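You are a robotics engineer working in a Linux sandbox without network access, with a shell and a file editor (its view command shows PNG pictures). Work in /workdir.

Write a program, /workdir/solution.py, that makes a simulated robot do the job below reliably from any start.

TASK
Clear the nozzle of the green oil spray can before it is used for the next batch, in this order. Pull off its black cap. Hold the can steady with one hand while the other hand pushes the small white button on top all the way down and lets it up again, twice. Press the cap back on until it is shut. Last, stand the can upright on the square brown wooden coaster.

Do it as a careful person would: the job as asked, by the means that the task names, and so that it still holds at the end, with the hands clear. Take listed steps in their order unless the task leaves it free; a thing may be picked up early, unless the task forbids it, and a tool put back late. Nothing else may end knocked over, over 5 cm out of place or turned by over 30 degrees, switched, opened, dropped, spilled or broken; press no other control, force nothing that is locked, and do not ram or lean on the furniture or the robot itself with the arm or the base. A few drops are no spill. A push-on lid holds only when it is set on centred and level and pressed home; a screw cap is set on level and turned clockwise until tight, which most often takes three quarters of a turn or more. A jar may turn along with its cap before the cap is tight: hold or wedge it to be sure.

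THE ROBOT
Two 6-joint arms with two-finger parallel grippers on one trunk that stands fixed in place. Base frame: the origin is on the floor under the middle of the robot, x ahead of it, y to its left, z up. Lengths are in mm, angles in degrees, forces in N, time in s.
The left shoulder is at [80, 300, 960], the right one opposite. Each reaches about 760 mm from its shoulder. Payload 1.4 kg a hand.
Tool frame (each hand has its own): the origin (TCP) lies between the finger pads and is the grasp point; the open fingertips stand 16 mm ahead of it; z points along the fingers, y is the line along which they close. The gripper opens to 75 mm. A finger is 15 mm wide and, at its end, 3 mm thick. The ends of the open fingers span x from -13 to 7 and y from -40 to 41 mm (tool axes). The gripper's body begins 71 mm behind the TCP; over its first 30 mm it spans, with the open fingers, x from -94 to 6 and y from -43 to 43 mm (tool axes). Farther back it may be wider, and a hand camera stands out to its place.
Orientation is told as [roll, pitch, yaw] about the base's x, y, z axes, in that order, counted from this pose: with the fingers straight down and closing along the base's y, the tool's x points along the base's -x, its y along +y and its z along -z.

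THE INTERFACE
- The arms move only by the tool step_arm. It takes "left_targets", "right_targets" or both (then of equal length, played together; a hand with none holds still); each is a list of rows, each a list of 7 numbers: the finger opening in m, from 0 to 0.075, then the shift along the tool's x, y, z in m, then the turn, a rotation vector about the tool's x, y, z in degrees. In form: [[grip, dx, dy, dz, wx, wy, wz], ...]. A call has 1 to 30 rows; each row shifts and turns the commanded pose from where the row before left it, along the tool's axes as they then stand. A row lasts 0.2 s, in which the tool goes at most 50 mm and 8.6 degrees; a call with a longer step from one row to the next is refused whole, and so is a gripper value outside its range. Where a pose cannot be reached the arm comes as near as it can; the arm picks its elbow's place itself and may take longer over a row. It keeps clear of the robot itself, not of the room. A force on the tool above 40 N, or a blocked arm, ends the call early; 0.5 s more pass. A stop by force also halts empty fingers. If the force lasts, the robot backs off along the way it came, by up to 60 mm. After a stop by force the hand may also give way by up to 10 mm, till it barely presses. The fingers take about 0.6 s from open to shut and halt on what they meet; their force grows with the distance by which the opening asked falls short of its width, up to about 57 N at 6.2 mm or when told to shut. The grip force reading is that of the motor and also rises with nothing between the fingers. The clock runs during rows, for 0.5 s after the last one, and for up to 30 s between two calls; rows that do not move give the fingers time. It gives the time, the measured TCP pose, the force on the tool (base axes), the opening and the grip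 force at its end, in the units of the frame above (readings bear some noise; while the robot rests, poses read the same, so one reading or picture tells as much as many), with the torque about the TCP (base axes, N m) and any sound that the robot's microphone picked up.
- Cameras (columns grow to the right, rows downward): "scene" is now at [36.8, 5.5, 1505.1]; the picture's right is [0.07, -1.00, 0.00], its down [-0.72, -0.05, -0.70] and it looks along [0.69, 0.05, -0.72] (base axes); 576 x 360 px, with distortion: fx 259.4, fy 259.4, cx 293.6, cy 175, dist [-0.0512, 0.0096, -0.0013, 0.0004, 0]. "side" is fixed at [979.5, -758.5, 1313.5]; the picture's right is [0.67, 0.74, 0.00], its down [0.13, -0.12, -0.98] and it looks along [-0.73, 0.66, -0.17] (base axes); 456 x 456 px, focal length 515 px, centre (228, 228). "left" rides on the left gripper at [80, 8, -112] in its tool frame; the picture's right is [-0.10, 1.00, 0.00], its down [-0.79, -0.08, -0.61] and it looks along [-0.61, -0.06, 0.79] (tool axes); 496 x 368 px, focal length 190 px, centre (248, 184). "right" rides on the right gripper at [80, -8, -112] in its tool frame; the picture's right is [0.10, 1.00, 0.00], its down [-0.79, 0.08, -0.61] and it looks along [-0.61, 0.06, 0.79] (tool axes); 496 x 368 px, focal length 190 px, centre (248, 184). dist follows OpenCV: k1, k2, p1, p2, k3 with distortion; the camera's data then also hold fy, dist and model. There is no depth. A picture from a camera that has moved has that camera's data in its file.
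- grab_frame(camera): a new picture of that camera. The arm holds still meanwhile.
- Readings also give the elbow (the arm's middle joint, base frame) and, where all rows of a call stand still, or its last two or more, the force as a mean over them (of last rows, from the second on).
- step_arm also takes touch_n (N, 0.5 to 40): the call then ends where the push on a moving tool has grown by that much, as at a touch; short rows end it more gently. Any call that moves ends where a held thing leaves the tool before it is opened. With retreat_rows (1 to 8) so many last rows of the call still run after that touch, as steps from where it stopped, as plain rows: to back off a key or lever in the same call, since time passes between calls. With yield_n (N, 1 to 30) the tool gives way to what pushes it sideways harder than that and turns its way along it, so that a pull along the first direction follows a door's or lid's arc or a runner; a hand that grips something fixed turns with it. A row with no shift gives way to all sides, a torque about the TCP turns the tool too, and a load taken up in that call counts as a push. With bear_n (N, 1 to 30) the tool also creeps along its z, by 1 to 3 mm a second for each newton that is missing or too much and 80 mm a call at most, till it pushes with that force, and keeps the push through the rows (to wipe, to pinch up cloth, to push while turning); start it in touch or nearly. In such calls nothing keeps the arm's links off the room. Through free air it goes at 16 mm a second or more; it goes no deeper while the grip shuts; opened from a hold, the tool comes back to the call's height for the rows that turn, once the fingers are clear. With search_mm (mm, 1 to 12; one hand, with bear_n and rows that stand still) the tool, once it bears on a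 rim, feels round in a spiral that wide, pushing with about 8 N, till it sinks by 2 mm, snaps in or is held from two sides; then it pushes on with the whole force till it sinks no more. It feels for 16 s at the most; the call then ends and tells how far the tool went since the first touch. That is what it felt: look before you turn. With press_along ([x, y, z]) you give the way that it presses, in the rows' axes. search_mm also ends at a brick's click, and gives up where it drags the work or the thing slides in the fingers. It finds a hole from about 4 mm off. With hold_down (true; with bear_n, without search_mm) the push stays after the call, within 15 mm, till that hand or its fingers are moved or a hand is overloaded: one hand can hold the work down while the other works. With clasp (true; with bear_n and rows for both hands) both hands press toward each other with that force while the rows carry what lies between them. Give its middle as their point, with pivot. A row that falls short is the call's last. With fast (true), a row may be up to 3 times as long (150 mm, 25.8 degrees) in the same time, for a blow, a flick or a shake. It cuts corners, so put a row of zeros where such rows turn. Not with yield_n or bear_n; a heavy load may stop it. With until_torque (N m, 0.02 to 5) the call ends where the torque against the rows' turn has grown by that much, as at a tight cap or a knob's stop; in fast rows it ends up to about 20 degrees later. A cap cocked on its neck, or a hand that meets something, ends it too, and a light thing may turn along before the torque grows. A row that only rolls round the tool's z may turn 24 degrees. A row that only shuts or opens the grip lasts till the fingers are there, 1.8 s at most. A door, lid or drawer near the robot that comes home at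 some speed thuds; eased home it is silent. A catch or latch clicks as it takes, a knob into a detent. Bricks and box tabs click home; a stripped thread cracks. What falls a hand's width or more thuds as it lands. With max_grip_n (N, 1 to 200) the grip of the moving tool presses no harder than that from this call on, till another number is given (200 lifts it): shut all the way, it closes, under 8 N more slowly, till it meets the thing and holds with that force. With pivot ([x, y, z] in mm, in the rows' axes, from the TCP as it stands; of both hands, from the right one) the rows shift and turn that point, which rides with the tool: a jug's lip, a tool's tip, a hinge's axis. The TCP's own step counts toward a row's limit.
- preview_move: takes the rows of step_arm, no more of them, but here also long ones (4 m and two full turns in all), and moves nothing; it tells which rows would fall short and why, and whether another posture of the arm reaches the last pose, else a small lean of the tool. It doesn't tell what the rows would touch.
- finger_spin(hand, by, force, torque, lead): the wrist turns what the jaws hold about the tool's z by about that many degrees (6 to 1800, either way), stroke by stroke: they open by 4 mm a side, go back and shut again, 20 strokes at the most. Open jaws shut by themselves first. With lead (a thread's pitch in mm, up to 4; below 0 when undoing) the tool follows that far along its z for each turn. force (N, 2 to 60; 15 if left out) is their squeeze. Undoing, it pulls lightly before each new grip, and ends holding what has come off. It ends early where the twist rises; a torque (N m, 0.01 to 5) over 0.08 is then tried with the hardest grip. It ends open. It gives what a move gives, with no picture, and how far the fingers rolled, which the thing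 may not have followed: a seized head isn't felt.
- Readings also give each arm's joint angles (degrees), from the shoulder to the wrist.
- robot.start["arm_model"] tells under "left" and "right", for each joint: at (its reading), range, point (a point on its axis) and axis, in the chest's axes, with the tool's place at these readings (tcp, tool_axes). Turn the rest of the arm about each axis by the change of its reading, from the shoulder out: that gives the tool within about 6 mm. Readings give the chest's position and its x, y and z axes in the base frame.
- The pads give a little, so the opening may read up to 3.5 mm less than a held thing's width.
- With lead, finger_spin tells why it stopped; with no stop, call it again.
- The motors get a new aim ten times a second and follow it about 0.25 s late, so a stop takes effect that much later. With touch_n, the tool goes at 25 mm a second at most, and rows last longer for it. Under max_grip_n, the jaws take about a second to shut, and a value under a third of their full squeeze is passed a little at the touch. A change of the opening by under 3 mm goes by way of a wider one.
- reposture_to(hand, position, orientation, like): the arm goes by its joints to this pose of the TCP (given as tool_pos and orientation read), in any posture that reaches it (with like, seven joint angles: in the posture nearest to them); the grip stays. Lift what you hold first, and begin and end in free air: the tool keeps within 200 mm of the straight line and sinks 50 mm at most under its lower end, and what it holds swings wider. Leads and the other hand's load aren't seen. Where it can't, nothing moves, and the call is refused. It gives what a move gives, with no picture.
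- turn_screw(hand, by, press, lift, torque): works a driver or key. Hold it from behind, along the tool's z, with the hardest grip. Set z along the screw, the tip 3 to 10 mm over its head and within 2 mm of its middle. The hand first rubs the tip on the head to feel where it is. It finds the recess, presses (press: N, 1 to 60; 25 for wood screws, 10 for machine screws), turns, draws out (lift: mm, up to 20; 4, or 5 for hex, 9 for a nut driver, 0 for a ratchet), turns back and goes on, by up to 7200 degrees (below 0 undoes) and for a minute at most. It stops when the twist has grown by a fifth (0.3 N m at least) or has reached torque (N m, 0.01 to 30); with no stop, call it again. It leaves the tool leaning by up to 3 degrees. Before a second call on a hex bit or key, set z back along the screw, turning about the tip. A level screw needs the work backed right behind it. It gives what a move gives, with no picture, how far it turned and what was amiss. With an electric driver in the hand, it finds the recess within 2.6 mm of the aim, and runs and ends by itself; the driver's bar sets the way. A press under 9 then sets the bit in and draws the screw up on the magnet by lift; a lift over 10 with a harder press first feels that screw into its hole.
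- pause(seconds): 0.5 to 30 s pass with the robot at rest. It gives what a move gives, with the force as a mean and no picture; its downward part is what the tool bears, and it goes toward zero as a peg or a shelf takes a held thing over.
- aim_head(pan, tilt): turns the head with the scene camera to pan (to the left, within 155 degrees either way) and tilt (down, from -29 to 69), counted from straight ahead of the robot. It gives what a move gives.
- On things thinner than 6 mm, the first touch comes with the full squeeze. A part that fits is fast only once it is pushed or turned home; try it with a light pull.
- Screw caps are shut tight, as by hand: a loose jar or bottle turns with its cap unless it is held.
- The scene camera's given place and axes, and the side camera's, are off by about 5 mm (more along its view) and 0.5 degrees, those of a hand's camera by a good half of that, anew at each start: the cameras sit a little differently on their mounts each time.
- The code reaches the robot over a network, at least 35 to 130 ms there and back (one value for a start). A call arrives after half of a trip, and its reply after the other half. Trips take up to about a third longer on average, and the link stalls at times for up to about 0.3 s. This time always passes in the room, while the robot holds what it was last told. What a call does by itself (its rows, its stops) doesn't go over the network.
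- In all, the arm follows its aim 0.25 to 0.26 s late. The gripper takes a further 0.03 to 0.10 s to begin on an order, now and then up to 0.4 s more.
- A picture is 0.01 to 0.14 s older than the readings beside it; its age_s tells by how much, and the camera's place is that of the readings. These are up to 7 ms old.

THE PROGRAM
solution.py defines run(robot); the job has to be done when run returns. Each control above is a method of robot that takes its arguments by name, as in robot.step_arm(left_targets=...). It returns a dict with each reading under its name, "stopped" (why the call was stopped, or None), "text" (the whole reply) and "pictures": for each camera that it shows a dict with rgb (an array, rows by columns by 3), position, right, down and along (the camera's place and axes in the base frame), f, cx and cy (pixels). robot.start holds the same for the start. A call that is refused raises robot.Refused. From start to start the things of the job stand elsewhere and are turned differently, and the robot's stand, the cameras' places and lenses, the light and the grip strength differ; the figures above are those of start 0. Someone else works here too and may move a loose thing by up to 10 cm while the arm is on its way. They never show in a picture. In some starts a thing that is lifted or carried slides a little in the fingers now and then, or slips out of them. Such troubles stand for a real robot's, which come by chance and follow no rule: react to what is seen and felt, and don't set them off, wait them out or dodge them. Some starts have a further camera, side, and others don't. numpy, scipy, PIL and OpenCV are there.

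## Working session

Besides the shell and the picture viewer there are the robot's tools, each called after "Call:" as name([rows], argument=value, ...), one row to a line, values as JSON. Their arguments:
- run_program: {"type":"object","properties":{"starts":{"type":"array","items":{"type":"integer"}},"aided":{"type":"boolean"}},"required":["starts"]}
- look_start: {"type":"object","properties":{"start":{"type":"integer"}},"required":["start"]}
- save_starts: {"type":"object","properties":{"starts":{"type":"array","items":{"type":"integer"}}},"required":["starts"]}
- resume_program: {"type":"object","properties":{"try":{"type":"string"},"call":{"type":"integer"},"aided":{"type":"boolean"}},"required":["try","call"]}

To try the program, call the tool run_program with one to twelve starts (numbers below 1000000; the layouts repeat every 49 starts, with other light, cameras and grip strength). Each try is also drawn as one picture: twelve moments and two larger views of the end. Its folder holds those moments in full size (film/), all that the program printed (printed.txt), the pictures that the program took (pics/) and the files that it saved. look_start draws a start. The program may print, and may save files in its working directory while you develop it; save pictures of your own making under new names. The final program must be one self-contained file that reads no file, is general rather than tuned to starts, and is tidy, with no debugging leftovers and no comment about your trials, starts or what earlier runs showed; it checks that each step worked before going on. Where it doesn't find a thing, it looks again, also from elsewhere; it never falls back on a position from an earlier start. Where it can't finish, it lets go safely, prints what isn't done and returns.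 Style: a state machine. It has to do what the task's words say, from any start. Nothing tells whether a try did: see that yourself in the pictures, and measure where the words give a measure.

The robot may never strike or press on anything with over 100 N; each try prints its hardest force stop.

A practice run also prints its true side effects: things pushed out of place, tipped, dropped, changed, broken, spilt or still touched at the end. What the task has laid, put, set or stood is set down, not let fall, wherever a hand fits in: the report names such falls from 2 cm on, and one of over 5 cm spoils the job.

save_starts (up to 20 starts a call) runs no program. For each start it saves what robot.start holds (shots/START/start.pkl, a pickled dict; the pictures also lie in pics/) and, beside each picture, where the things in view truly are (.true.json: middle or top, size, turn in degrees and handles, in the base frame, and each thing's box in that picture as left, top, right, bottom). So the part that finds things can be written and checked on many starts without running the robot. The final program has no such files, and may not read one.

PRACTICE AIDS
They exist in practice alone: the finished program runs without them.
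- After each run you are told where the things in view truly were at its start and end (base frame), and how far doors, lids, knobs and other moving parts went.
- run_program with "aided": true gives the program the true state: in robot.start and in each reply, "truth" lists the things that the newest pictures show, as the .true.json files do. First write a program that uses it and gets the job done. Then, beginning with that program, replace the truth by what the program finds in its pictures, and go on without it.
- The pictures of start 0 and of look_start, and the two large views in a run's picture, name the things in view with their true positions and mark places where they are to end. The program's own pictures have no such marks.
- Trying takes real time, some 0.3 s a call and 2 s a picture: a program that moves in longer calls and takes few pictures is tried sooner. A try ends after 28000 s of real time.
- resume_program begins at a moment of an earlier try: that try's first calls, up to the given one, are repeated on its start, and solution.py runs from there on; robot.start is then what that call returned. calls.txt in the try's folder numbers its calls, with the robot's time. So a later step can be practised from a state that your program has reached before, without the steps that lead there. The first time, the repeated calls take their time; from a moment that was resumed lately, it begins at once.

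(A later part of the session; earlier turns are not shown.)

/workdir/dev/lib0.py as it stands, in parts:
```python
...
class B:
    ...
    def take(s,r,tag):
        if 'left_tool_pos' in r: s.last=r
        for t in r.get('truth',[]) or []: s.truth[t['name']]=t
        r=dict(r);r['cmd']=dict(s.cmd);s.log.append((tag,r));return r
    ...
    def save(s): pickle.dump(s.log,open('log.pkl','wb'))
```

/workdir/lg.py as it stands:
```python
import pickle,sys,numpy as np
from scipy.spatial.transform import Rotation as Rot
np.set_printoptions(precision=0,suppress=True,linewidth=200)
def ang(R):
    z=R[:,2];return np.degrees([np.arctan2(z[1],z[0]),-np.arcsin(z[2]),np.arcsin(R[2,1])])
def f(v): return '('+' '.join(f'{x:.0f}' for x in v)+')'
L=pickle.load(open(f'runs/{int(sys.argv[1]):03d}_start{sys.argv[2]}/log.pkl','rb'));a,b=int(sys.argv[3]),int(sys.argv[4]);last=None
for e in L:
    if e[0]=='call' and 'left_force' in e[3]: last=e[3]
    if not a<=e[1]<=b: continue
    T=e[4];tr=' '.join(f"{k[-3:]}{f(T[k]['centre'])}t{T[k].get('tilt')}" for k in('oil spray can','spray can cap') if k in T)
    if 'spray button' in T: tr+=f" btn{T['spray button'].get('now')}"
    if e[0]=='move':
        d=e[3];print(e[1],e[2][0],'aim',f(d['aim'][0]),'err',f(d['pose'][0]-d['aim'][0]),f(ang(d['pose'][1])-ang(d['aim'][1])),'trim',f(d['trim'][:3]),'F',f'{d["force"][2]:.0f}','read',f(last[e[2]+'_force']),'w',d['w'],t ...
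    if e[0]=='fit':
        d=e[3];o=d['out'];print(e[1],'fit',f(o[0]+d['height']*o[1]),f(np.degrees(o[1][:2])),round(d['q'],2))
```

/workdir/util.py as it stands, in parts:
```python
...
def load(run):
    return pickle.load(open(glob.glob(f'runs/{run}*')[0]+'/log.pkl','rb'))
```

View /workdir/v/a.png

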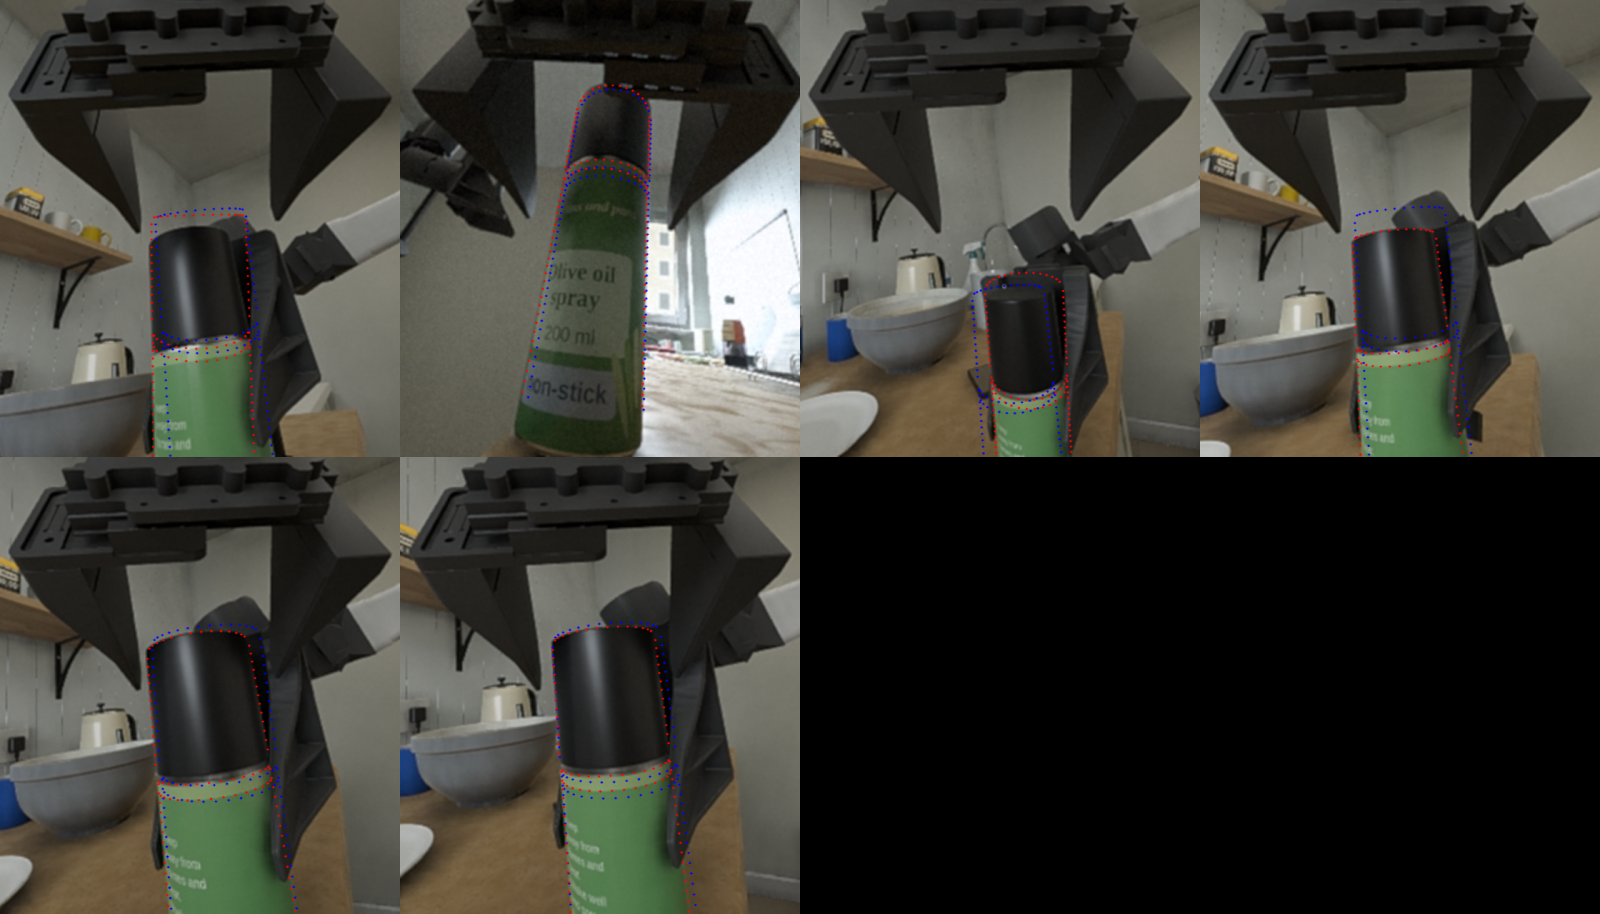

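```bash
cd /workdir && python lg.py 45 406 156 169 | cut -c1-150; echo; python lg.py 45 406 213 220 | cut -c1-150; echo; grep -n "^#" runs/045_start411/dev.txt | cut -c1-110 | tail -16
```

```text
156 l aim (376 180 1155) err (2 3 1) (1 0 1) trim (0 -0 3) F 0 read (-3 -0 -4) w 57.3 can(417 97 1016)t0 cap(375 184 1141)t7 btn-0.0
157 fit (379 177 1156) (-5 4) 0.7
158 fit (421 95 1069) (-2 5) 0.61
159 l aim (382 181 1169) err (1 -0 2) (0 0 0) trim (0 -0 3) F 0 read (1 -0 1) w 57.3 can(417 98 1016)t0 cap(379 178 1156)t17 btn-0.0
160 l aim (412 118 1169) err (-2 3 1) (0 0 0) trim (0 -0 3) F 0 read (-1 2 -2) w 57.3 can(417 98 1016)t0 cap(406 118 1154)t17 btn-0.0
161 l aim (417 106 1144) err (0 1 3) (0 -0 0) trim (0 -0 3) F 0 read (-2 0 -2) w 57.3 can(417 98 1016)t0 cap(413 109 1131)t6 btn-0.0
162 l aim (417 106 1144) err (0 0 1) (0 -0 0) trim (0 -1 1) F 0 read (-1 1 -1) w 57.3 can(417 98 1016)t0 cap(413 108 1129)t6 btn-0.0
163 fit (422 94 1072) (-4 4) 0.6
164 l aim (416 104 1139) err (1 0 -2) (-0 1 -0) trim (0 -1 1) F 0 read (5 1 4) w 57.3 can(417 98 1016)t0 cap(414 106 1120)t5 btn-0.0
165 l aim (416 104 1139) err (1 -1 -0) (0 -0 0) trim (-1 -1 2) F 0 read (6 1 6) w 57.3 can(417 98 1016)t0 cap(414 105 1121)t6 btn-0.0
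166 l aim (417 103 1123) err (1 -0 1) (0 -0 0) trim (-1 -1 2) F 0 read (4 -0 3) w 57.3 can(417 98 1016)t0 cap(415 104 1107)t6 btn-0.0
167 l aim (417 103 1123) err (-0 2 -5) (0 1 0) trim (-1 -1 2) F -5 read (-3 -1 0) w 57.3 can(417 98 1016)t0 cap(413 103 1102)t9 btn-0.0
168 l aim (417 103 1123) err (-0 1 -3) (0 0 0) trim (-1 -1 2) F 0 read (2 -0 2) w 57.3 can(417 98 1016)t0 cap(413 103 1102)t9 btn-0.0
169 l aim (417 104 1119) err (-1 -1 -0) (-0 -0 0) trim (-1 -1 2) F 0 read (2 -0 2) w 57.3 can(417 98 1016)t0 cap(413 104 1103)t9 btn-0.0

213 l aim (418 109 1144) err (-0 0 2) (0 -0 0) trim (0 -1 3) F 0 read (-6 3 -5) w 57.3 can(417 98 1016)t0 cap(414 110 1130)t6 btn-0.0
214 fit (422 96 1071) (-3 2) 0.59
215 l aim (418 105 1139) err (-1 0 2) (0 -0 -0) trim (0 -1 3) F 0 read (-4 1 -4) w 57.3 can(417 98 1016)t0 cap(414 107 1125)t4 btn-0.0
216 l aim (418 105 1139) err (-0 -0 1) (0 -0 -0) trim (0 -1 1) F 0 read (-2 1 -1) w 57.3 can(417 98 1016)t0 cap(414 106 1124)t4 btn-0.0
217 l aim (418 104 1123) err (2 -2 3) (-0 -0 -0) trim (0 -1 1) F 0 read (3 0 3) w 57.3 can(417 98 1016)t0 cap(417 104 1109)t4 btn-0.0
218 l aim (418 104 1123) err (-1 -2 -5) (-1 1 -1) trim (0 -1 1) F -5 read (1 0 4) w 57.3 can(417 98 1016)t0 cap(414 103 1102)t7 btn-0.0
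219 l aim (418 104 1123) err (-0 -2 -4) (-1 1 -1) trim (0 -1 1) F 0 read (-3 2 -2) w 57.3 can(417 98 1016)t0 cap(414 103 1103)t7 btn-0.0
220 l aim (418 102 1119) err (-0 -0 0) (-0 0 -0) trim (0 -1 1) F 0 read (-1 1 0) w 57.3 can(418 98 1016)t0 cap(414 103 1103)t7 btn-0.0

61:#180 t=222 shut_cap ay can[393, 91, 1016]t1 an cap[402, 232, 994]t0 oaster[476, -182, 944]t0
66:#193 t=240 let_go ay can[392, 91, 1016]t1 an cap[391, 91, 1105]t1 oaster[476, -182, 944]t0
67:#203 t=258 survey ay can[394, 91, 1016]t0 an cap[394, 91, 1104]t0 oaster[476, -182, 944]t0
68:#204 t=258 stand_can ay can[394, 91, 1016]t0 an cap[394, 91, 1104]t0 oaster[476, -182, 944]t0
82:#254 t=313 survey ay can[468, -180, 1025]t0 an cap[469, -181, 1112]t0 oaster[476, -182, 944]t0
83:#255 t=313 bring_can ay can[468, -180, 1025]t0 an cap[469, -181, 1112]t0 oaster[476, -182, 944]t0
96:#298 t=360 hold_can ay can[417, 91, 1016]t0 an cap[417, 90, 1103]t0 oaster[476, -182, 944]t0
100:#309 t=372 pull_cap ay can[415, 90, 1016]t0 an cap[415, 90, 1103]t0 oaster[476, -182, 944]t0
105:#319 t=389 park_cap ay can[416, 91, 1016]t0 an cap[412, 93, 1150]t10 oaster[476, -182, 944]t0
110:#335 t=408 fetch_cap ay can[416, 91, 1016]t0 an cap[424, 230, 971]t0 oaster[476, -182, 944]t0
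116:#352 t=425 shut_cap ay can[416, 91, 1016]t0 an cap[424, 230, 996]t0 oaster[476, -182, 944]t0
121:#368 t=446 let_go ay can[416, 91, 1016]t0 an cap[416, 91, 1105]t0 oaster[476, -182, 944]t0
122:#378 t=464 survey ay can[416, 91, 1016]t0 an cap[416, 91, 1104]t0 oaster[476, -182, 944]t0
123:#379 t=464 stand_can ay can[416, 91, 1016]t0 an cap[416, 91, 1104]t0 oaster[476, -182, 944]t0
132:#423 t=514 survey ay can[464, -178, 1025]t0 an cap[464, -178, 1113]t0 oaster[476, -182, 944]t0
133:#424 t=514 end ay can[464, -178, 1025]t0 an cap[464, -178, 1113]t0 oaster[476, -182, 944]t0
```

```bash
cd /workdir && cat > t34.py <<'E'
import pickle,sys,glob,numpy as np
np.set_printoptions(precision=1,suppress=True,linewidth=200)
rows=[]
def lean(u,az):
    f=np.array([np.cos(az),np.sin(az),0]);s=np.array([-np.sin(az),np.cos(az),0]);return np.degrees([u@f,u@s])
for pat in sys.argv[1:]:
  for f in sorted(glob.glob(f'runs/{pat}_*/log.pkl')):
    L=pickle.load(open(f,'rb'));take=None;pull=None;prev=None;pfit=None
    for i,e in enumerate(L):
        if e[0]=='fit':
            d=e[3]
            if d['state']=='pull_cap': pfit=d['out'][1]
            if d['state']=='fetch_cap' and d['last']['left_gripper_width']>65: ffit=d['out'][1]
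            if d['state']=='shut_cap':
                if len(d['pieces'])==3 and d['pieces'][0][1]==3:
                    from scipy.spatial.transform import Rotation as Ro
                    R=Ro.from_euler('xyz',d['last']['left_orientation'],degrees=True).as_matrix()*[-1,1,-1];inhand=R.T@d['out'][1]
                else: cfit=d['out'][1]
        if e[0]!='move' or e[2]!='left': continue
        d=e[3]
        if d['state']=='fetch_cap' and prev['w']>65 and d['w']<62: take=d['pose'][1]
        if d['state']=='shut_cap' and d['force'][2]<-1 and prev['force'][2]==0:
            # the call before the last approach
            k=[x for x in L[:i] if x[0]=='move' and x[2]=='left'][-2];R=k[3]['pose'][1];T=k[4]
            az=np.arctan2(R[1,2],R[0,2]);off=np.array(T['spray can cap']['centre'])-T['oil spray can']['centre']
            ok=e[4]['spray can cap']['tilt']<4
            rows.append([int(f[5:8]),int(f.split('start')[1].split('/')[0]),ok,T['spray can cap']['tilt'],*np.radians(lean(off,az)),*lean(R@take.T@[0,0,1.],az),*lean(R@inhand,az),*lean(cfit,az),*lean(pfit,az),*lean(R@take.T@ffit,az),T['oil spray can']['tilt']])
        prev=d
A=np.array(rows,float);np.save('shut.npy',A)
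print(len(A),'fails',(A[:,2]==0).sum())
print('run start ok tilt | off f,s | grav f,s | cap f,s | can f,s | pull f,s | fetchfit f,s')
print(A[(A[:,2]==0)|(A[:,3]>=5)])
print('mean',A[:,3:].mean(0));print('sd  ',A[:,3:].std(0))
t=A[:,3];G,C,K,P,F=A[:,6:8],A[:,8:10],A[:,10:12],A[:,12:14],A[:,14:16]
for n,v in (('grav',G),('cap-can',C-K),('cap-pull',C-P),('fetch-pull',F-P),('cap',C)):
    m=np.linalg.norm(v,axis=1);print(n,'rms',np.sqrt(np.mean((m-t)**2)).round(2),'corr',np.corrcoef(m,t)[0,1].round(2))
from scipy.optimize import least_squares
def pred(p): return p[0]*G+p[1]*C+p[2]*K+p[3]*P+p[4]*F+p[5:7]
r=min((least_squares(lambda p:np.sqrt(np.sum(pred(p)**2,1)+p[7]**2)-t,np.r_[x,0,0,1.]) for x in ([1,0,0,0,0],[0,1,0,-1,0],[.5,.5,-.2,-.3,0])),key=lambda r:r.cost)
print(r.x.round(2).tolist(),np.sqrt(np.mean(r.fun**2)).round(2))
E
python t34.py 022 026 028 029 030 032 039 045
```

```text
54 fails 3
run start ok tilt | off f,s | grav f,s | cap f,s | can f,s | pull f,s | fetchfit f,s
[[ 28.  126.    0.    3.   -4.9  -0.9  -0.6  -2.8  -1.5  -1.2  -1.5  -1.    1.1  -0.5  -0.5  -2.7   0. ]
 [ 45.  406.    0.    6.   -7.6   0.4  -5.9  -1.3  -5.5  -2.   -5.4  -1.6  -0.2  -1.   -5.   -2.3   0. ]
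 [ 45.  406.    0.    4.   -8.5   0.9  -3.2  -1.7  -2.9  -1.3  -2.9  -1.5  -0.3  -1.   -2.2  -2.5   0. ]]
mean [ 2.3 -2.4 -0.6 -0.1 -1.3 -1.  -1.2 -1.1 -1.1  0.3 -1.  -0.5 -1.9  0. ]
sd   [1.1 2.9 1.3 1.8 0.8 2.  2.4 1.9 2.4 1.8 2.4 2.4 2.5 0.2]
grav rms 0.4 corr 0.94
cap-can rms 2.26 corr 0.11
cap-pull rms 1.41 corr 0.32
fetch-pull rms 1.03 corr 0.57
cap rms 1.8 corr 0.38
[1.01, -0.27, 0.21, 0.0, 0.04, 0.12, -0.12, 0.0] 0.36
```

```bash
cd /workdir && wc -l src/*.py && cat src/a_head.py && cat src/c_arm.py
```

```text
   89 src/a_head.py
  331 src/b_vision.py
  225 src/c_arm.py
  427 src/d_job.py
   71 src/z_dev.py
 1143 total
"""Clear the nozzle of the oil spray can: cap off, two presses, cap on, can onto the coaster.

The right hand holds the can, the left hand works the cap and the button.
Lengths are in mm, angles in degrees, forces in N.
"""
from collections import namedtuple

import cv2
import numpy as np
from scipy.optimize import least_squares
from scipy.spatial.transform import Rotation

UP = np.array([0.0, 0.0, 1.0])
COUNTER_Z = 940.0

# The things. Heights on the can count from its foot.
CAN_RADIUS = 28.0
LABEL_TOP = 130.0
BAND_WIDTH = 6.0
CAP_RADIUS = 28.5
CAP_SEAT = 133.0
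CAP_HEIGHT = 62.0
BUTTON_TOP = 167.0
COASTER_SIDE = 94.0
COASTER_HEIGHT = 9.0


# ---------------------------------------------------------------- geometry

def unit(v):
    return v / np.linalg.norm(v, axis=-1, keepdims=True)


def dot(a, b):
    return np.sum(a * b, axis=-1, keepdims=True)


def heading(azimuth):
    return np.array([np.cos(np.radians(azimuth)), np.sin(np.radians(azimuth)), 0.0])


def azimuth_of(v):
    return float(np.degrees(np.arctan2(v[1], v[0])))


def angle_between(a, b):
    return float(np.degrees(np.arccos(np.clip(unit(a) @ unit(b), -1, 1))))


def turn(rotation_vector):
    return Rotation.from_rotvec(rotation_vector).as_matrix()


def turn_vector(matrix):
    return Rotation.from_matrix(matrix).as_rotvec()


def turn_onto(a, b):
    """The shortest turn that takes the unit vector a to b."""
    axis = np.cross(a, b)
    return turn(axis / max(np.linalg.norm(axis), 1e-12) * np.radians(angle_between(a, b)))


def side_axes(azimuth, pitch):
    """Tool axes with the fingers along the azimuth, pitched down, closing on the level."""
    z = heading(azimuth) * np.cos(np.radians(pitch)) - UP * np.sin(np.radians(pitch))
    y = heading(azimuth + 90)
    return np.column_stack([np.cross(y, z), y, z])


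class Pose(namedtuple("Pose", "p R")):
    """Place and axes of a tool."""

    def shifted(self, shift):
        return Pose(self.p + shift, self.R)


class Axis(namedtuple("Axis", "foot up")):
    """A round thing: the middle of its foot and the way it points."""

    def at(self, height):
        return self.foot + height * self.up

    def seen_from(self, pose):
        return Axis(pose.R.T @ (self.foot - pose.p), pose.R.T @ self.up)

    def carried_by(self, pose):
        return Axis(pose.p + pose.R @ self.foot, pose.R @ self.up)


# ---------------------------------------------------------------- arms

class Kinematics:
    """The six joints of one arm, from the robot's own model. Angles are in radians here."""

    JOINTS = [0, 1, 3, 4, 5, 6]
    STIFFNESS = np.array([80.0, 80.0, 80.0, 10.0, 10.0, 10.0])  # N m per radian
    USUAL = np.radians([0, 30, 80, 20, 90, 0])

    def __init__(self, model, chest):
        self.rest = np.radians(model["at"])[self.JOINTS]
        self.limits = np.radians(model["range"])[self.JOINTS]
        self.points = np.array(model["point"])[self.JOINTS] + chest
        self.axes = unit(np.array(model["axis"])[self.JOINTS])
        self.tool = Pose(np.array(model["tcp"]) + chest, turn(turn_vector(np.array(model["tool_axes"]).T)))
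        self.base = self.points[0]

    def forward(self, joints):
        """The tool's pose, and its Jacobian (mm and radians)."""
        R, shift, axes, points = np.eye(3), np.zeros(3), [], []
        for point, axis, own in zip(self.points, self.axes, turn(self.axes * (joints - self.rest)[:, None])):
            axes.append(R @ axis)
            points.append(shift + R @ point)
            shift, R = shift + R @ (point - own @ point), R @ own
        pose = Pose(shift + R @ self.tool.p, R @ self.tool.R)
        return pose, np.hstack([np.cross(axes, pose.p - np.array(points)), axes]).T

    def inverse(self, pose):
        """Joint angles for a pose, or None where it is out of reach."""
        joints, scale = self.USUAL.copy(), np.array([1, 1, 1, 200, 200, 200.0])
        for _ in range(40):
            reached, jacobian = self.forward(joints)
            miss = np.concatenate([pose.p - reached.p, turn_vector(pose.R @ reached.R.T)]) * scale
            if np.linalg.norm(miss) < 0.2:
                return joints
            jacobian = jacobian * scale[:, None]
            step = np.linalg.solve(jacobian.T @ jacobian + 20 * np.eye(6), jacobian.T @ miss)
            joints = np.clip(joints + step * min(1, 0.5 / np.abs(step).max()), *self.limits.T)
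        return None

    def margin(self, pose):
        """Degrees left to the nearest joint limit or to the stretched elbow; -1 out of reach."""
        joints = self.inverse(pose)
        if joints is None:
            return -1.0
        room = np.degrees(np.minimum(joints - self.limits[:, 0], self.limits[:, 1] - joints))
        return float(min(room.min(), np.degrees(joints[2]) - 20))

    def straining(self, pose, force):
        """The pose to command so that the soft joints, held at the given pose, exert this force and torque."""
        joints = self.inverse(pose)
        if joints is None or not np.any(force):
            return pose
        before, jacobian = self.forward(joints)
        after, _ = self.forward(joints + jacobian.T @ (force * [1e-3, 1e-3, 1e-3, 1, 1, 1]) / self.STIFFNESS)
        return Pose(pose.p + after.p - before.p, after.R @ before.R.T @ pose.R)

    def radial(self, place):
        return azimuth_of(place - self.base)


FAST, STEADY, SLOW = 28.0, 12.0, 6.0  # mm a row
OPEN = 75.0
GRIPPER_ROW = 250  # from this row on, a hand's camera sees its own gripper
NO_FORCE = np.zeros(6)


def upward(newtons, torque=(0.0, 0.0, 0.0)):
    """A force along the upright, with a torque in N m."""
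    return np.concatenate([newtons * UP, torque])


class Setback(Exception):
    """A step did not work out."""


class Hand:
    """Moves one tool to where it is to be read, allowing for the give of its joints."""

    def __init__(self, body, name):
        self.body, self.name = body, name
        start = body.robot.start
        self.arm = Kinematics(start["arm_model"][name], np.array(start["chest position"]))
        self.grip = OPEN
        self.sync()

    @property
    def pose(self):
        reading = self.body.reading
        R = Rotation.from_euler("xyz", reading[self.name + "_orientation"], degrees=True).as_matrix()
        return Pose(np.array(reading[self.name + "_tool_pos"], float), R * [-1, 1, -1])

    @property
    def width(self):
        return self.body.reading[self.name + "_gripper_width"]

    @property
    def holding(self):
        return self.grip == 0 and 48 < self.width < 62

    def sync(self):
        """Takes the measured pose as the commanded one, as the robot does after a stop."""
        self.aim = self.command = self.pose
        self.trim, self.force = np.zeros(6), NO_FORCE

    def rows_to(self, pose):
        shift, spin = pose.p - self.command.p, turn_vector(self.command.R.T @ pose.R)
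        count = int(max(np.linalg.norm(shift) / 48, np.linalg.norm(np.degrees(spin)) / 8.3)) + 1
        rows = [[self.grip / 1000, *((self.command.R @ turn(spin * k / count)).T @ shift / count / 1000),
                 *(np.degrees(spin) / count)] for k in range(count)]
        self.command = pose
        return rows

    def path(self, target=None, speed=FAST, force=None, trim=None, count=None):
        """Rows that go straight to the target and change to the force given, starting and ending gently."""
        target = self.aim if target is None else target
        force = self.force if force is None else force
        trim = self.trim if trim is None else trim
        shift, spin = target.p - self.aim.p, turn_vector(target.R @ self.aim.R.T)
        count = count or 1 + int(max(np.linalg.norm(shift + trim[:3] - self.trim[:3]) / speed,
                                     np.linalg.norm(np.degrees(spin)) / (2 + speed / 9),
                                     np.linalg.norm(force - self.force) / 2))
        rows = []
        for share in (1 - np.cos(np.linspace(0, np.pi, count + 1)[1:])) / 2:
            offset = self.trim + share * (trim - self.trim)
            pose = Pose(self.aim.p + share * shift + offset[:3], turn(offset[3:]) @ turn(share * spin) @ self.aim.R)
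            rows += self.rows_to(self.arm.straining(pose, self.force + share * (force - self.force)))
        self.aim, self.force, self.trim = target, force, trim
        return rows

    def still(self, count):
        return [[self.grip / 1000] + [0.0] * 6] * count

    def move(self, target=None, speed=FAST, force=None, trim=None):
        self.body.play({self: self.path(target, speed, force, trim)})

    def settle(self, target, within):
        """Works off what the readings show to be missing."""
        for _ in range(3):
            miss = np.concatenate([target.p - self.pose.p, turn_vector(target.R @ self.pose.R.T)])
            if np.linalg.norm(miss[:3]) < within and np.linalg.norm(np.degrees(miss[3:])) < within * 0.7:
                break
            if np.linalg.norm(self.trim[:3] + miss[:3]) > 45:
                break
            self.move(target, SLOW, trim=self.trim + 0.9 * miss)
        if np.linalg.norm(target.p - self.pose.p) > within + 9:
            raise Setback(f"the {self.name} hand does not get to its place")

    def reach(self, target, speed=FAST, force=None, within=1.5):
        far = np.linalg.norm(target.p - self.aim.p) > 150
        self.move(target, speed, force, trim=self.trim / 2 if far else None)
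        self.settle(target, within)

    def pulse(self, peak, end):
        """Rows that raise the force to a peak, keep it a moment, and bring it down to the end value."""
        return self.path(force=peak, count=7) + self.still(2) + self.path(force=end, count=3)

    def relax(self):
        """Stops pushing, and stays where it is."""
        self.move(self.pose, STEADY, force=NO_FORCE)

        self.grip = opening
        self.body.play({self: self.still(2)})

    def let_go(self):
        if self.grip != OPEN:
            self.relax()
            self.set_grip(OPEN)

    def step_toward(self, shift):
        """Shifts the tool by as much of this as its joints allow."""
        for share in (1.0, 0.75, 0.5, 0.25):
            if self.arm.margin(self.aim.shifted(share * shift)) > 3:
                return self.move(self.aim.shifted(share * shift), STEADY)

    def back_off(self, distance):
        self.step_toward(-distance * self.aim.R[:, 2])

    def look(self):
        view = self.body.look(self.name)
        view.hide_rows(GRIPPER_ROW)
        return view


class Body:
    """The robot's two hands, its cameras and its microphone."""

    def __init__(self, robot):
        self.robot, self.reading = robot, robot.start
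        self.sounds = ""
        self.left, self.right = Hand(self, "left"), Hand(self, "right")

    def play(self, rows):
        """Plays each hand's rows together. A hand with fewer rows waits at its last."""
        length = max(map(len, rows.values()))
        rows = {hand: np.array(own + hand.still(length - len(own))).tolist() for hand, own in rows.items()}
        for first in range(0, length, 30):
            reply = self.robot.step_arm(**{hand.name + "_targets": own[first:first + 30] for hand, own in rows.items()})
            self.reading = reply
            self.sounds += "".join(line for line in reply["text"].splitlines() if "heard" in line)
            if reply["stopped"] or "out of reach" in reply["text"]:
                short = max(np.linalg.norm(hand.aim.p - hand.pose.p) for hand in rows)
                for hand in rows:
                    hand.sync()
                if reply["stopped"] or short > 30:
                    raise Setback(reply["stopped"] or "a pose was out of reach")
                return

    def listen(self):
        """What has been heard since the last time of asking."""
        sounds, self.sounds = self.sounds, ""
        return sounds

    def look(self, camera):
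        return View(self.robot.grab_frame(camera=camera)["pictures"][camera])

    def look_around(self):
        """Views of the counter from the head, turned another way for each."""
        for pan, tilt in ((-3, 47), (-18, 42), (15, 52)):
            if np.abs(np.subtract(self.reading["head pan, tilt"], (pan, tilt))).max() > 2:
                self.reading = self.robot.aim_head(pan=pan, tilt=tilt)
            yield self.look("scene")
```

```bash
cd /workdir && sed -n 1,420p src/d_job.py
```

```text
# ---------------------------------------------------------------- the job

# How a hand takes a thing: the tool point's height on its axis, how far short of the axis, the pitch.
Grasp = namedtuple("Grasp", "height short pitch")
HOLD_GRASP = Grasp(95.0, 6.0, 11.0)  # low enough to keep off the cap, pitched to keep the camera off the counter
CARRY_GRASP = Grasp(96.0, -2.0, 11.0)  # deeper, so that a can that rocks stays between the fingers
CAP_GRASP = Grasp(48.0, 6.0, 28.0)  # high enough to keep off the other hand's fingers
SEATED_CAP_GRASP = CAP_GRASP._replace(height=CAP_SEAT + CAP_GRASP.height)
ON_BUTTON = Grasp(BUTTON_TOP + 7.0, 0.0, 12.0)
FROM_AFAR, FROM_NEAR = (144, 86, 41, 0), (90, 35, 0)  # the distances at which a hand stops to look

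# The hands work face to face at a spot near the counter's edge, where both are at their stiffest.
HOLD_AZIMUTH, BUTTON_AZIMUTH, PARK_AZIMUTH = 90.0, -67.0, -45.0
CAP_AZIMUTHS = (-65.0, -58.0, -50.0)
SPOT_TO_CAP_PLACE = np.array([5.0, 135.0, 0.0])
CAN_WEIGHT = 2.6
CARRY_HEIGHT, CLEAR_OF_COASTER = 11.0, 22.0  # low, since a can that falls much farther topples
CARRY_STEP = 35.0
CLEAR_OF_BUTTON = 52.0
PRESSES = 2
MOST_STEPS, MOST_SETBACKS = 60, 6


def grasp_pose(thing, grasp, azimuth, standoff=0.0):
    level = turn_onto(UP, thing.up)
    R = level @ side_axes(azimuth, grasp.pitch)
    return Pose(thing.at(grasp.height) - grasp.short * level @ heading(azimuth) - standoff * R[:, 2], R)


def swung(pose, about, to, angle):
    """The pose, turned about the upright through one point and moved with it to another."""
    spin = turn(np.radians(angle) * UP)
    return Pose(to + spin @ (pose.p - about), spin @ pose.R)


def level_distance(a, b):
    return float(np.linalg.norm((a - b)[:2]))


def sight(hand, pieces, guess, height, spread, least_score=0.45):
    """Where the hand's camera sees a round thing that should be near the guess.

    The spread is the doubt about the guess: sideways, along the axis, and in its lean.
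    """
    view = hand.look()
    for doubt in (np.array(spread), np.maximum(spread, (16, 16, 5))):
        thing, score = RoundFit(view, pieces, guess, height, doubt).solve()
        if score > least_score:
            return thing
    raise Setback(f"the {hand.name} hand does not see what it is after")


def close_in(hand, pieces, thing, grasp, azimuth, standoffs, raised=0.0):
    """Steers the hand up to a thing by its own camera; gives the thing as last seen."""
    def goal(standoff):
        return grasp_pose(thing, grasp, azimuth, standoff).shifted(raised * UP)

    if len(standoffs) > 3 and hand.arm.margin(goal(standoffs[0]).shifted(30 * UP)) < 10:
        standoffs = standoffs[1:]
    hand.reach(goal(standoffs[0]).shifted((30 - raised) * UP), within=5)
    spread = (14, 14, 4)
    for standoff in standoffs[1:]:
        thing = sight(hand, pieces, thing, grasp.height, spread)
        spread = (8, 5, 2.5)
        way, ahead = goal(standoff).p - hand.pose.p, goal(standoff).R[:, 2]
        if abs(way @ goal(standoff).R[:, 1]) > 8:
            hand.move(goal(standoff + way @ ahead), STEADY)
        hand.reach(goal(standoff), STEADY, within=3 if standoff else 1.5)
    for _ in range(3):
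        thing = sight(hand, pieces, thing, grasp.height, (5, 3, 2))
        if np.linalg.norm(goal(0).p - hand.pose.p) < 3 and angle_between(goal(0).R[:, 1], hand.pose.R[:, 1]) < 2:
            break
        hand.reach(goal(0), SLOW)
    return thing


class Load:
    """A thing in a hand. Poses are given as for the first grip; a slide in the fingers is made up for."""

    def __init__(self, hand, pieces, thing, grasp, azimuth, standoffs, weight=0.0):
        self.hand, self.pieces, self.height, self.weight = hand, pieces, grasp.height, weight
        self.thing = close_in(hand, pieces, thing, grasp, azimuth, standoffs)
        hand.set_grip(0)
        if not hand.holding:
            raise Setback(f"the {hand.name} hand closed to {hand.width:.0f} mm")
        self.taken_at = hand.pose
        self.first = self.now = self.thing.seen_from(self.taken_at)

    def corrected(self, pose):
        R = pose.R @ turn_onto(self.now.up, self.first.up)
        return Pose(pose.p + pose.R @ self.first.foot - R @ self.now.foot, R)

    def seat(self):
        """Looks at how the thing sits in the fingers. If it has slid, then most likely downward."""
        hand = self.hand
        if not hand.holding:
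            raise Setback(f"the {hand.name} hand has lost its load")
        guess = Axis(self.now.at(-15), self.now.up).carried_by(hand.pose)
        return sight(hand, self.pieces, guess, self.height, (3, 14, 3), 0.32).seen_from(hand.pose)

    def has_slid(self):
        seen = self.seat()
        shift = seen.at(self.height) - self.now.at(self.height)
        slid = abs(shift @ self.now.up) > 8 or np.linalg.norm(shift) > 14 or angle_between(seen.up, self.now.up) > 8
        if slid:
            self.now = seen
        return slid

    def carry(self, pose, speed=STEADY, within=3.0, look=True, trim=None):
        """Moves the thing. A hand that ends up high may have been relieved of it, and looks in any case."""
        hand = self.hand
        for _ in range(3):
            hand.move(self.corrected(pose), speed, upward(self.weight), trim)
            look = look or not hand.holding or hand.pose.p[2] > hand.aim.p[2] + 5
            if not (look and self.has_slid()):
                break
        hand.settle(self.corrected(pose), within)

    def lift(self, height):
        """Lifts off without the upward trim that made up for friction on the way in."""
        self.carry(self.taken_at.shifted(height * UP), SLOW, within=4, trim=self.hand.trim * [1, 1, 0, 1, 1, 1])

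    def lower(self, pose):
        """Lowers the thing till its stand bears it, and lets go."""
        self.hand.move(self.corrected(pose).shifted(-4 * UP), SLOW / 2)
        self.hand.move(force=upward(-1.0))
        self.hand.let_go()

    def set_down(self, pose):
        self.carry(pose.shifted(10 * UP), SLOW, within=2.0)
        self.lower(pose)

    def set_down_here(self):
        here = self.hand.pose
        angle = azimuth_of(here.R[:, 2]) - azimuth_of(self.taken_at.R[:, 2])
        self.lower(swung(self.taken_at, self.taken_at.p, np.append(here.p[:2], self.taken_at.p[2]), angle))


class Job:
    """The state machine. Each state does one step, checks it, and names the next state."""

    def __init__(self, robot):
        self.body = Body(robot)
        self.left, self.right = self.body.left, self.body.right
        self.edge = self.can = self.coaster = self.cap_place = None  # as the head sees them
        self.can_for_left = None  # as the left hand sees it
        self.cap_azimuth = None
        self.carried_can = self.carried_cap = None
        self.capped, self.presses, self.shut, self.placed = True, 0, False, False
        self.setbacks = 0

    # -- things that several states do

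    @property
    def can_pieces(self):
        return CAPPED_CAN if self.capped else CAN_BODY

    @staticmethod
    def home(hand):
        """Beside the hand's shoulder, clear of the work and of the head's view."""
        place = np.array([335.0, 1.1 * hand.arm.base[1], 1110.0])
        return Pose(place, side_axes(hand.arm.radial(place), 15))

    def go_home(self, hand):
        if hand.pose.p[2] < COUNTER_Z:
            hand.move(Pose(np.array([min(hand.aim.p[0], 300), hand.aim.p[1], 1015]), hand.aim.R))
        hand.move(self.home(hand), force=NO_FORCE, trim=np.zeros(6))

    def withdraw(self, hand):
        hand.let_go()
        if np.linalg.norm(hand.pose.p - self.home(hand).p) > 40:
            hand.back_off(78)
            hand.step_toward(25 * UP)
            self.go_home(hand)

    def locate(self):
        """Finds the counter's edge, the coaster and the can from the head, and whether the cap is on."""
        for view in self.body.look_around():
            bare, bare_score = find_can(view, capped=False)
            coaster, coaster_score = find_coaster(view, bare.foot)
            stand = COUNTER_Z + COASTER_HEIGHT * (level_distance(bare.foot, coaster) < 55)
            can, can_score = find_can(view, True, stand)
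            capped = can_score > max(0.45, 0.75 * bare_score)
            edge, edge_score = find_edge(view)
            if (capped or bare_score > 0.5) and coaster_score > 0.22 and edge_score > 0.1:
                self.can, self.capped, self.coaster, self.edge = can if capped else bare, capped, coaster, edge
                return
        raise Setback("the can or the coaster is not to be seen")

    def work_spot(self):
        spots = [np.array([self.edge + 62, y, COUNTER_Z]) for y in (100, 120, 140, 160, 180)]
        return next((spot for spot in spots if level_distance(spot, self.coaster) > 115), spots[-1])

    @staticmethod
    def can_azimuth(hand, place, wish):
        """The azimuth nearest to the wish, up to 20 degrees off the radial, and the room that it leaves."""
        radial = hand.arm.radial(place)
        for lean in (20, 10, 0):
            azimuth = float(np.clip(np.clip(wish, radial - lean, radial + lean), -62, 62))
            room = hand.arm.margin(grasp_pose(Axis(place, UP), CARRY_GRASP, azimuth).shifted(CLEAR_OF_COASTER * UP))
            if room > 20:
                break
        return azimuth, room

    def carry_can(self, hand, azimuth, place, end_azimuth):
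        """Carries the can to above a place in short, low steps; gives the pose to set it down."""
        load = self.carried_can = Load(hand, self.can_pieces, self.can, CARRY_GRASP, azimuth, FROM_AFAR, CAN_WEIGHT)
        middle = load.taken_at.p + CARRY_GRASP.short * heading(azimuth)
        if level_distance(middle, self.can.foot) > 38:  # moved since the head saw it
            self.can = Axis(np.append(middle[:2], self.can.foot[2]), UP)
        way = place - self.can.foot
        for share in np.linspace(0, 1, 2 + int(np.linalg.norm(way) / CARRY_STEP)):
            to_coaster = level_distance(self.can.foot + share * way, self.coaster)
            lift = COUNTER_Z + (CLEAR_OF_COASTER if to_coaster < 135 else CARRY_HEIGHT) - self.can.foot[2]
            if share == 0:
                load.lift(lift)
            else:
                over = middle + share * way * [1, 1, 0] + lift * UP
                load.carry(swung(load.taken_at, middle, over, share * (end_azimuth - azimuth)),
                           within=5, look=70 < to_coaster < 135)
        return swung(load.taken_at, middle, middle + way, end_azimuth - azimuth)

    def set_can_down(self, pose, place):
        self.carried_can.set_down(pose)
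        self.carried_can, self.can = None, Axis(place, UP)

    def over_can(self, gap, standoff=0.0):
        """The left hand's pose with the held cap in line with the can, this far above its seat.

        Higher up, the hand tips back: that spares reach and lifts the cap's far rim over the button.
        """
        can, cap = self.can_for_left, self.carried_cap.now
        R = grasp_pose(can, CAP_GRASP, self.cap_azimuth).R
        tip = turn(-np.radians(np.interp(gap, (30, CLEAR_OF_BUTTON), (0, 12))) * R[:, 1])
        R = tip @ turn_onto(R @ cap.up, can.up) @ R
        return Pose(can.at(CAP_SEAT + gap) - R @ cap.foot - standoff * heading(self.cap_azimuth), R)

    # -- the states

    def get_ready(self):
        self.go_home(self.right)
        self.go_home(self.left)
        return self.survey

    def survey(self):
        self.locate()
        self.shut = self.shut and self.capped and "pop" not in self.body.listen()
        if self.shut:
            self.placed = level_distance(self.can.foot, self.coaster) < 12
            return None if self.placed else self.stand_can
        return self.bring_can if level_distance(self.can.foot, self.work_spot()) > 25 else self.hold_can

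    def bring_can(self):
        hand, spot, end_azimuth = self.right, self.work_spot(), HOLD_AZIMUTH - 15
        azimuth, room = self.can_azimuth(hand, self.can.foot, end_azimuth)
        if room < 15 and self.can.foot[1] > 0:
            hand, end_azimuth = self.left, self.left.arm.radial(spot)
            azimuth, room = self.can_azimuth(hand, self.can.foot, end_azimuth)
        self.set_can_down(self.carry_can(hand, azimuth, spot, end_azimuth), spot)
        if hand is self.left:
            self.withdraw(hand)
        else:
            hand.back_off(78)
        return self.hold_can

    def hold_can(self):
        Load(self.right, self.can_pieces, self.can, HOLD_GRASP, HOLD_AZIMUTH, FROM_NEAR)
        self.can_for_left = self.can
        lifted = [grasp_pose(self.can, SEATED_CAP_GRASP, azimuth).shifted(70 * UP) for azimuth in CAP_AZIMUTHS]
        self.cap_azimuth = next((azimuth for azimuth, pose in zip(CAP_AZIMUTHS, lifted)
                                 if self.left.arm.margin(pose) >= 0), CAP_AZIMUTHS[-1])
        if self.capped:
            return self.pull_cap
        return self.press_button if self.presses < PRESSES else self.fetch_cap

    def pull_cap(self):
        left, right = self.left, self.right
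        cap = Load(left, CAPPED_CAN, self.can_for_left, SEATED_CAP_GRASP, self.cap_azimuth, FROM_NEAR)
        self.can_for_left, self.cap_place = cap.thing, self.can.foot + SPOT_TO_CAP_PLACE
        cap.pieces, cap.height = LOOSE_CAP, CAP_GRASP.height
        cap.first = cap.now = Axis(cap.first.at(CAP_SEAT), cap.first.up)
        for pull in (11, 14, 18, 23):
            self.body.play({left: left.pulse(upward(pull), upward(7)), right: right.pulse(upward(-pull), upward(-7))})
            if left.pose.p[2] > cap.taken_at.p[2] + 20:
                break
        else:
            raise Setback("the cap does not come off")
        if not left.holding:
            raise Setback("the fingers slid off the cap")
        self.capped, self.carried_cap = False, cap
        self.body.play({left: left.path(self.over_can(CLEAR_OF_BUTTON), force=NO_FORCE, count=6),
                        right: right.path(force=NO_FORCE, count=6)})
        return self.park_cap

    def park_cap(self):
        left, cap = self.left, self.carried_cap
        seat = cap.first.carried_by(cap.taken_at)
        foot = self.can_for_left.at(CAP_SEAT) + SPOT_TO_CAP_PLACE - CAP_SEAT * seat.up
        parked = swung(cap.taken_at, seat.foot, foot, PARK_AZIMUTH - azimuth_of(cap.taken_at.R[:, 2]))
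        self.cap_place = self.can.foot + SPOT_TO_CAP_PLACE
        if level_distance(left.pose.p, self.can_for_left.at(CAP_SEAT)) < 70:
            left.reach(self.over_can(CLEAR_OF_BUTTON), STEADY, within=4)
            if cap.has_slid():
                left.reach(self.over_can(CLEAR_OF_BUTTON), STEADY, within=4)
            left.move(self.over_can(CLEAR_OF_BUTTON, 80), STEADY)
        cap.carry(parked.shifted(30 * UP))
        cap.set_down(parked)
        self.carried_cap = None
        left.back_off(60)
        sight(left, LOOSE_CAP, cap.first.carried_by(parked), CAP_GRASP.height, (8, 6, 3))
        self.go_home(left)
        return self.press_button if self.presses < PRESSES else self.fetch_cap

    def press_button(self):
        left = self.left
        left.set_grip(0)
        standoffs = (70, 30, 0)
        while self.presses < PRESSES:
            self.can_for_left = close_in(left, CAN_BODY, self.can_for_left, ON_BUTTON, BUTTON_AZIMUTH, standoffs, 15)
            above, standoffs = left.aim, (0,)
            left.move(above.shifted(-15 * UP), SLOW)
            self.body.listen()
            give = np.linalg.norm(left.arm.straining(left.aim, upward(-10)).p - left.aim.p) / 10
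            self.body.play({left: left.pulse(upward(-24), upward(-min(15, 82 / give)))})
            clicked = "click" in self.body.listen()
            left.move(force=NO_FORCE)
            left.reach(above, SLOW, within=3)
            if not (clicked and self.right.holding):
                raise Setback("the button did not click")
            self.presses += 1
        self.withdraw(left)
        return self.fetch_cap

    def fetch_cap(self):
        for view in self.body.look_around():
            cap, score = find_cap(view, self.cap_place)
            if score > 0.5:
                self.cap_place, radial = cap.foot, self.left.arm.radial(cap.foot)
                azimuth = np.clip(azimuth_of(self.can.foot - cap.foot), radial - 35, radial + 35)
                self.carried_cap = Load(self.left, LOOSE_CAP, cap, CAP_GRASP, azimuth, FROM_AFAR)
                self.carried_cap.carry(self.carried_cap.taken_at.shifted(25 * UP), SLOW)
                return self.shut_cap
        raise Setback("the cap is not to be seen")

    def shut_cap(self):
        left, cap = self.left, self.carried_cap
        left.reach(self.over_can(30, 85), STEADY, within=5)
        cap.now = cap.seat()
        self.can_for_left = sight(left, CAN_BODY, self.can_for_left, LABEL_TOP, (7, 5, 2))
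        left.reach(self.over_can(CLEAR_OF_BUTTON, 70), STEADY, within=4)
        left.reach(self.over_can(CLEAR_OF_BUTTON), STEADY, within=4)
        left.reach(self.over_can(24), SLOW, within=3)
        self.can_for_left = sight(left, CAN_BODY, self.can_for_left, LABEL_TOP, (5, 4, 2), 0.38)
        left.reach(self.over_can(16), SLOW)
        left.move(self.over_can(0), SLOW / 2)
        self.body.listen()
        self.body.play({left: left.pulse(upward(-20), upward(-5))})
        left.move(force=NO_FORCE)
        if "snap" not in self.body.listen():
            raise Setback("the cap did not snap shut")
        self.capped, self.shut, self.carried_cap = True, True, None
        return self.let_go

    def let_go(self):
        self.withdraw(self.left)
        self.withdraw(self.right)
        return self.survey

    def stand_can(self):
        hand = self.right
        end_azimuth, _ = self.can_azimuth(hand, self.coaster, hand.arm.radial(self.can.foot))
        azimuth, _ = self.can_azimuth(hand, self.can.foot, end_azimuth)
        place = self.coaster + COASTER_HEIGHT * UP
        pose = self.carry_can(hand, azimuth, place, end_azimuth)
        if level_distance(find_coaster(self.body.look("scene"), place)[0], place) > 30:
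            self.carried_can.carry(self.carried_can.taken_at.shifted(CLEAR_OF_COASTER * UP))
            raise Setback("the coaster is no longer where it was")
        self.set_can_down(pose, place)
        self.withdraw(hand)
        return self.survey

    def recover(self):
        """Puts down what the hands carry, so that the job can go on from a fresh look."""
        can, self.carried_can = self.carried_can, None
        if can and can.hand.holding:
            can.set_down_here()
        self.left.relax()
        self.right.relax()
        if self.carried_cap and self.left.holding:
            return self.park_cap
        self.carried_cap = None
        return self.let_go

    # -- the machine

    def attempt(self, state):
        try:
            return state()
        except (Setback, self.body.robot.Refused) as setback:
            print("Setback:", setback)
            self.setbacks += 1
            return self.recover

    def give_up(self):
        if self.attempt(self.recover) == self.park_cap:
            self.attempt(self.park_cap)
        self.attempt(lambda: self.withdraw(self.left))
        self.attempt(lambda: self.withdraw(self.right))

    def run(self):
        state = self.get_ready
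        for _ in range(MOST_STEPS):
            state = self.attempt(state)
            if state is None or self.setbacks > MOST_SETBACKS:
                break
        if state:
            self.give_up()
        steps = {"pressing the button twice": self.presses == PRESSES, "shutting the cap": self.shut,
```

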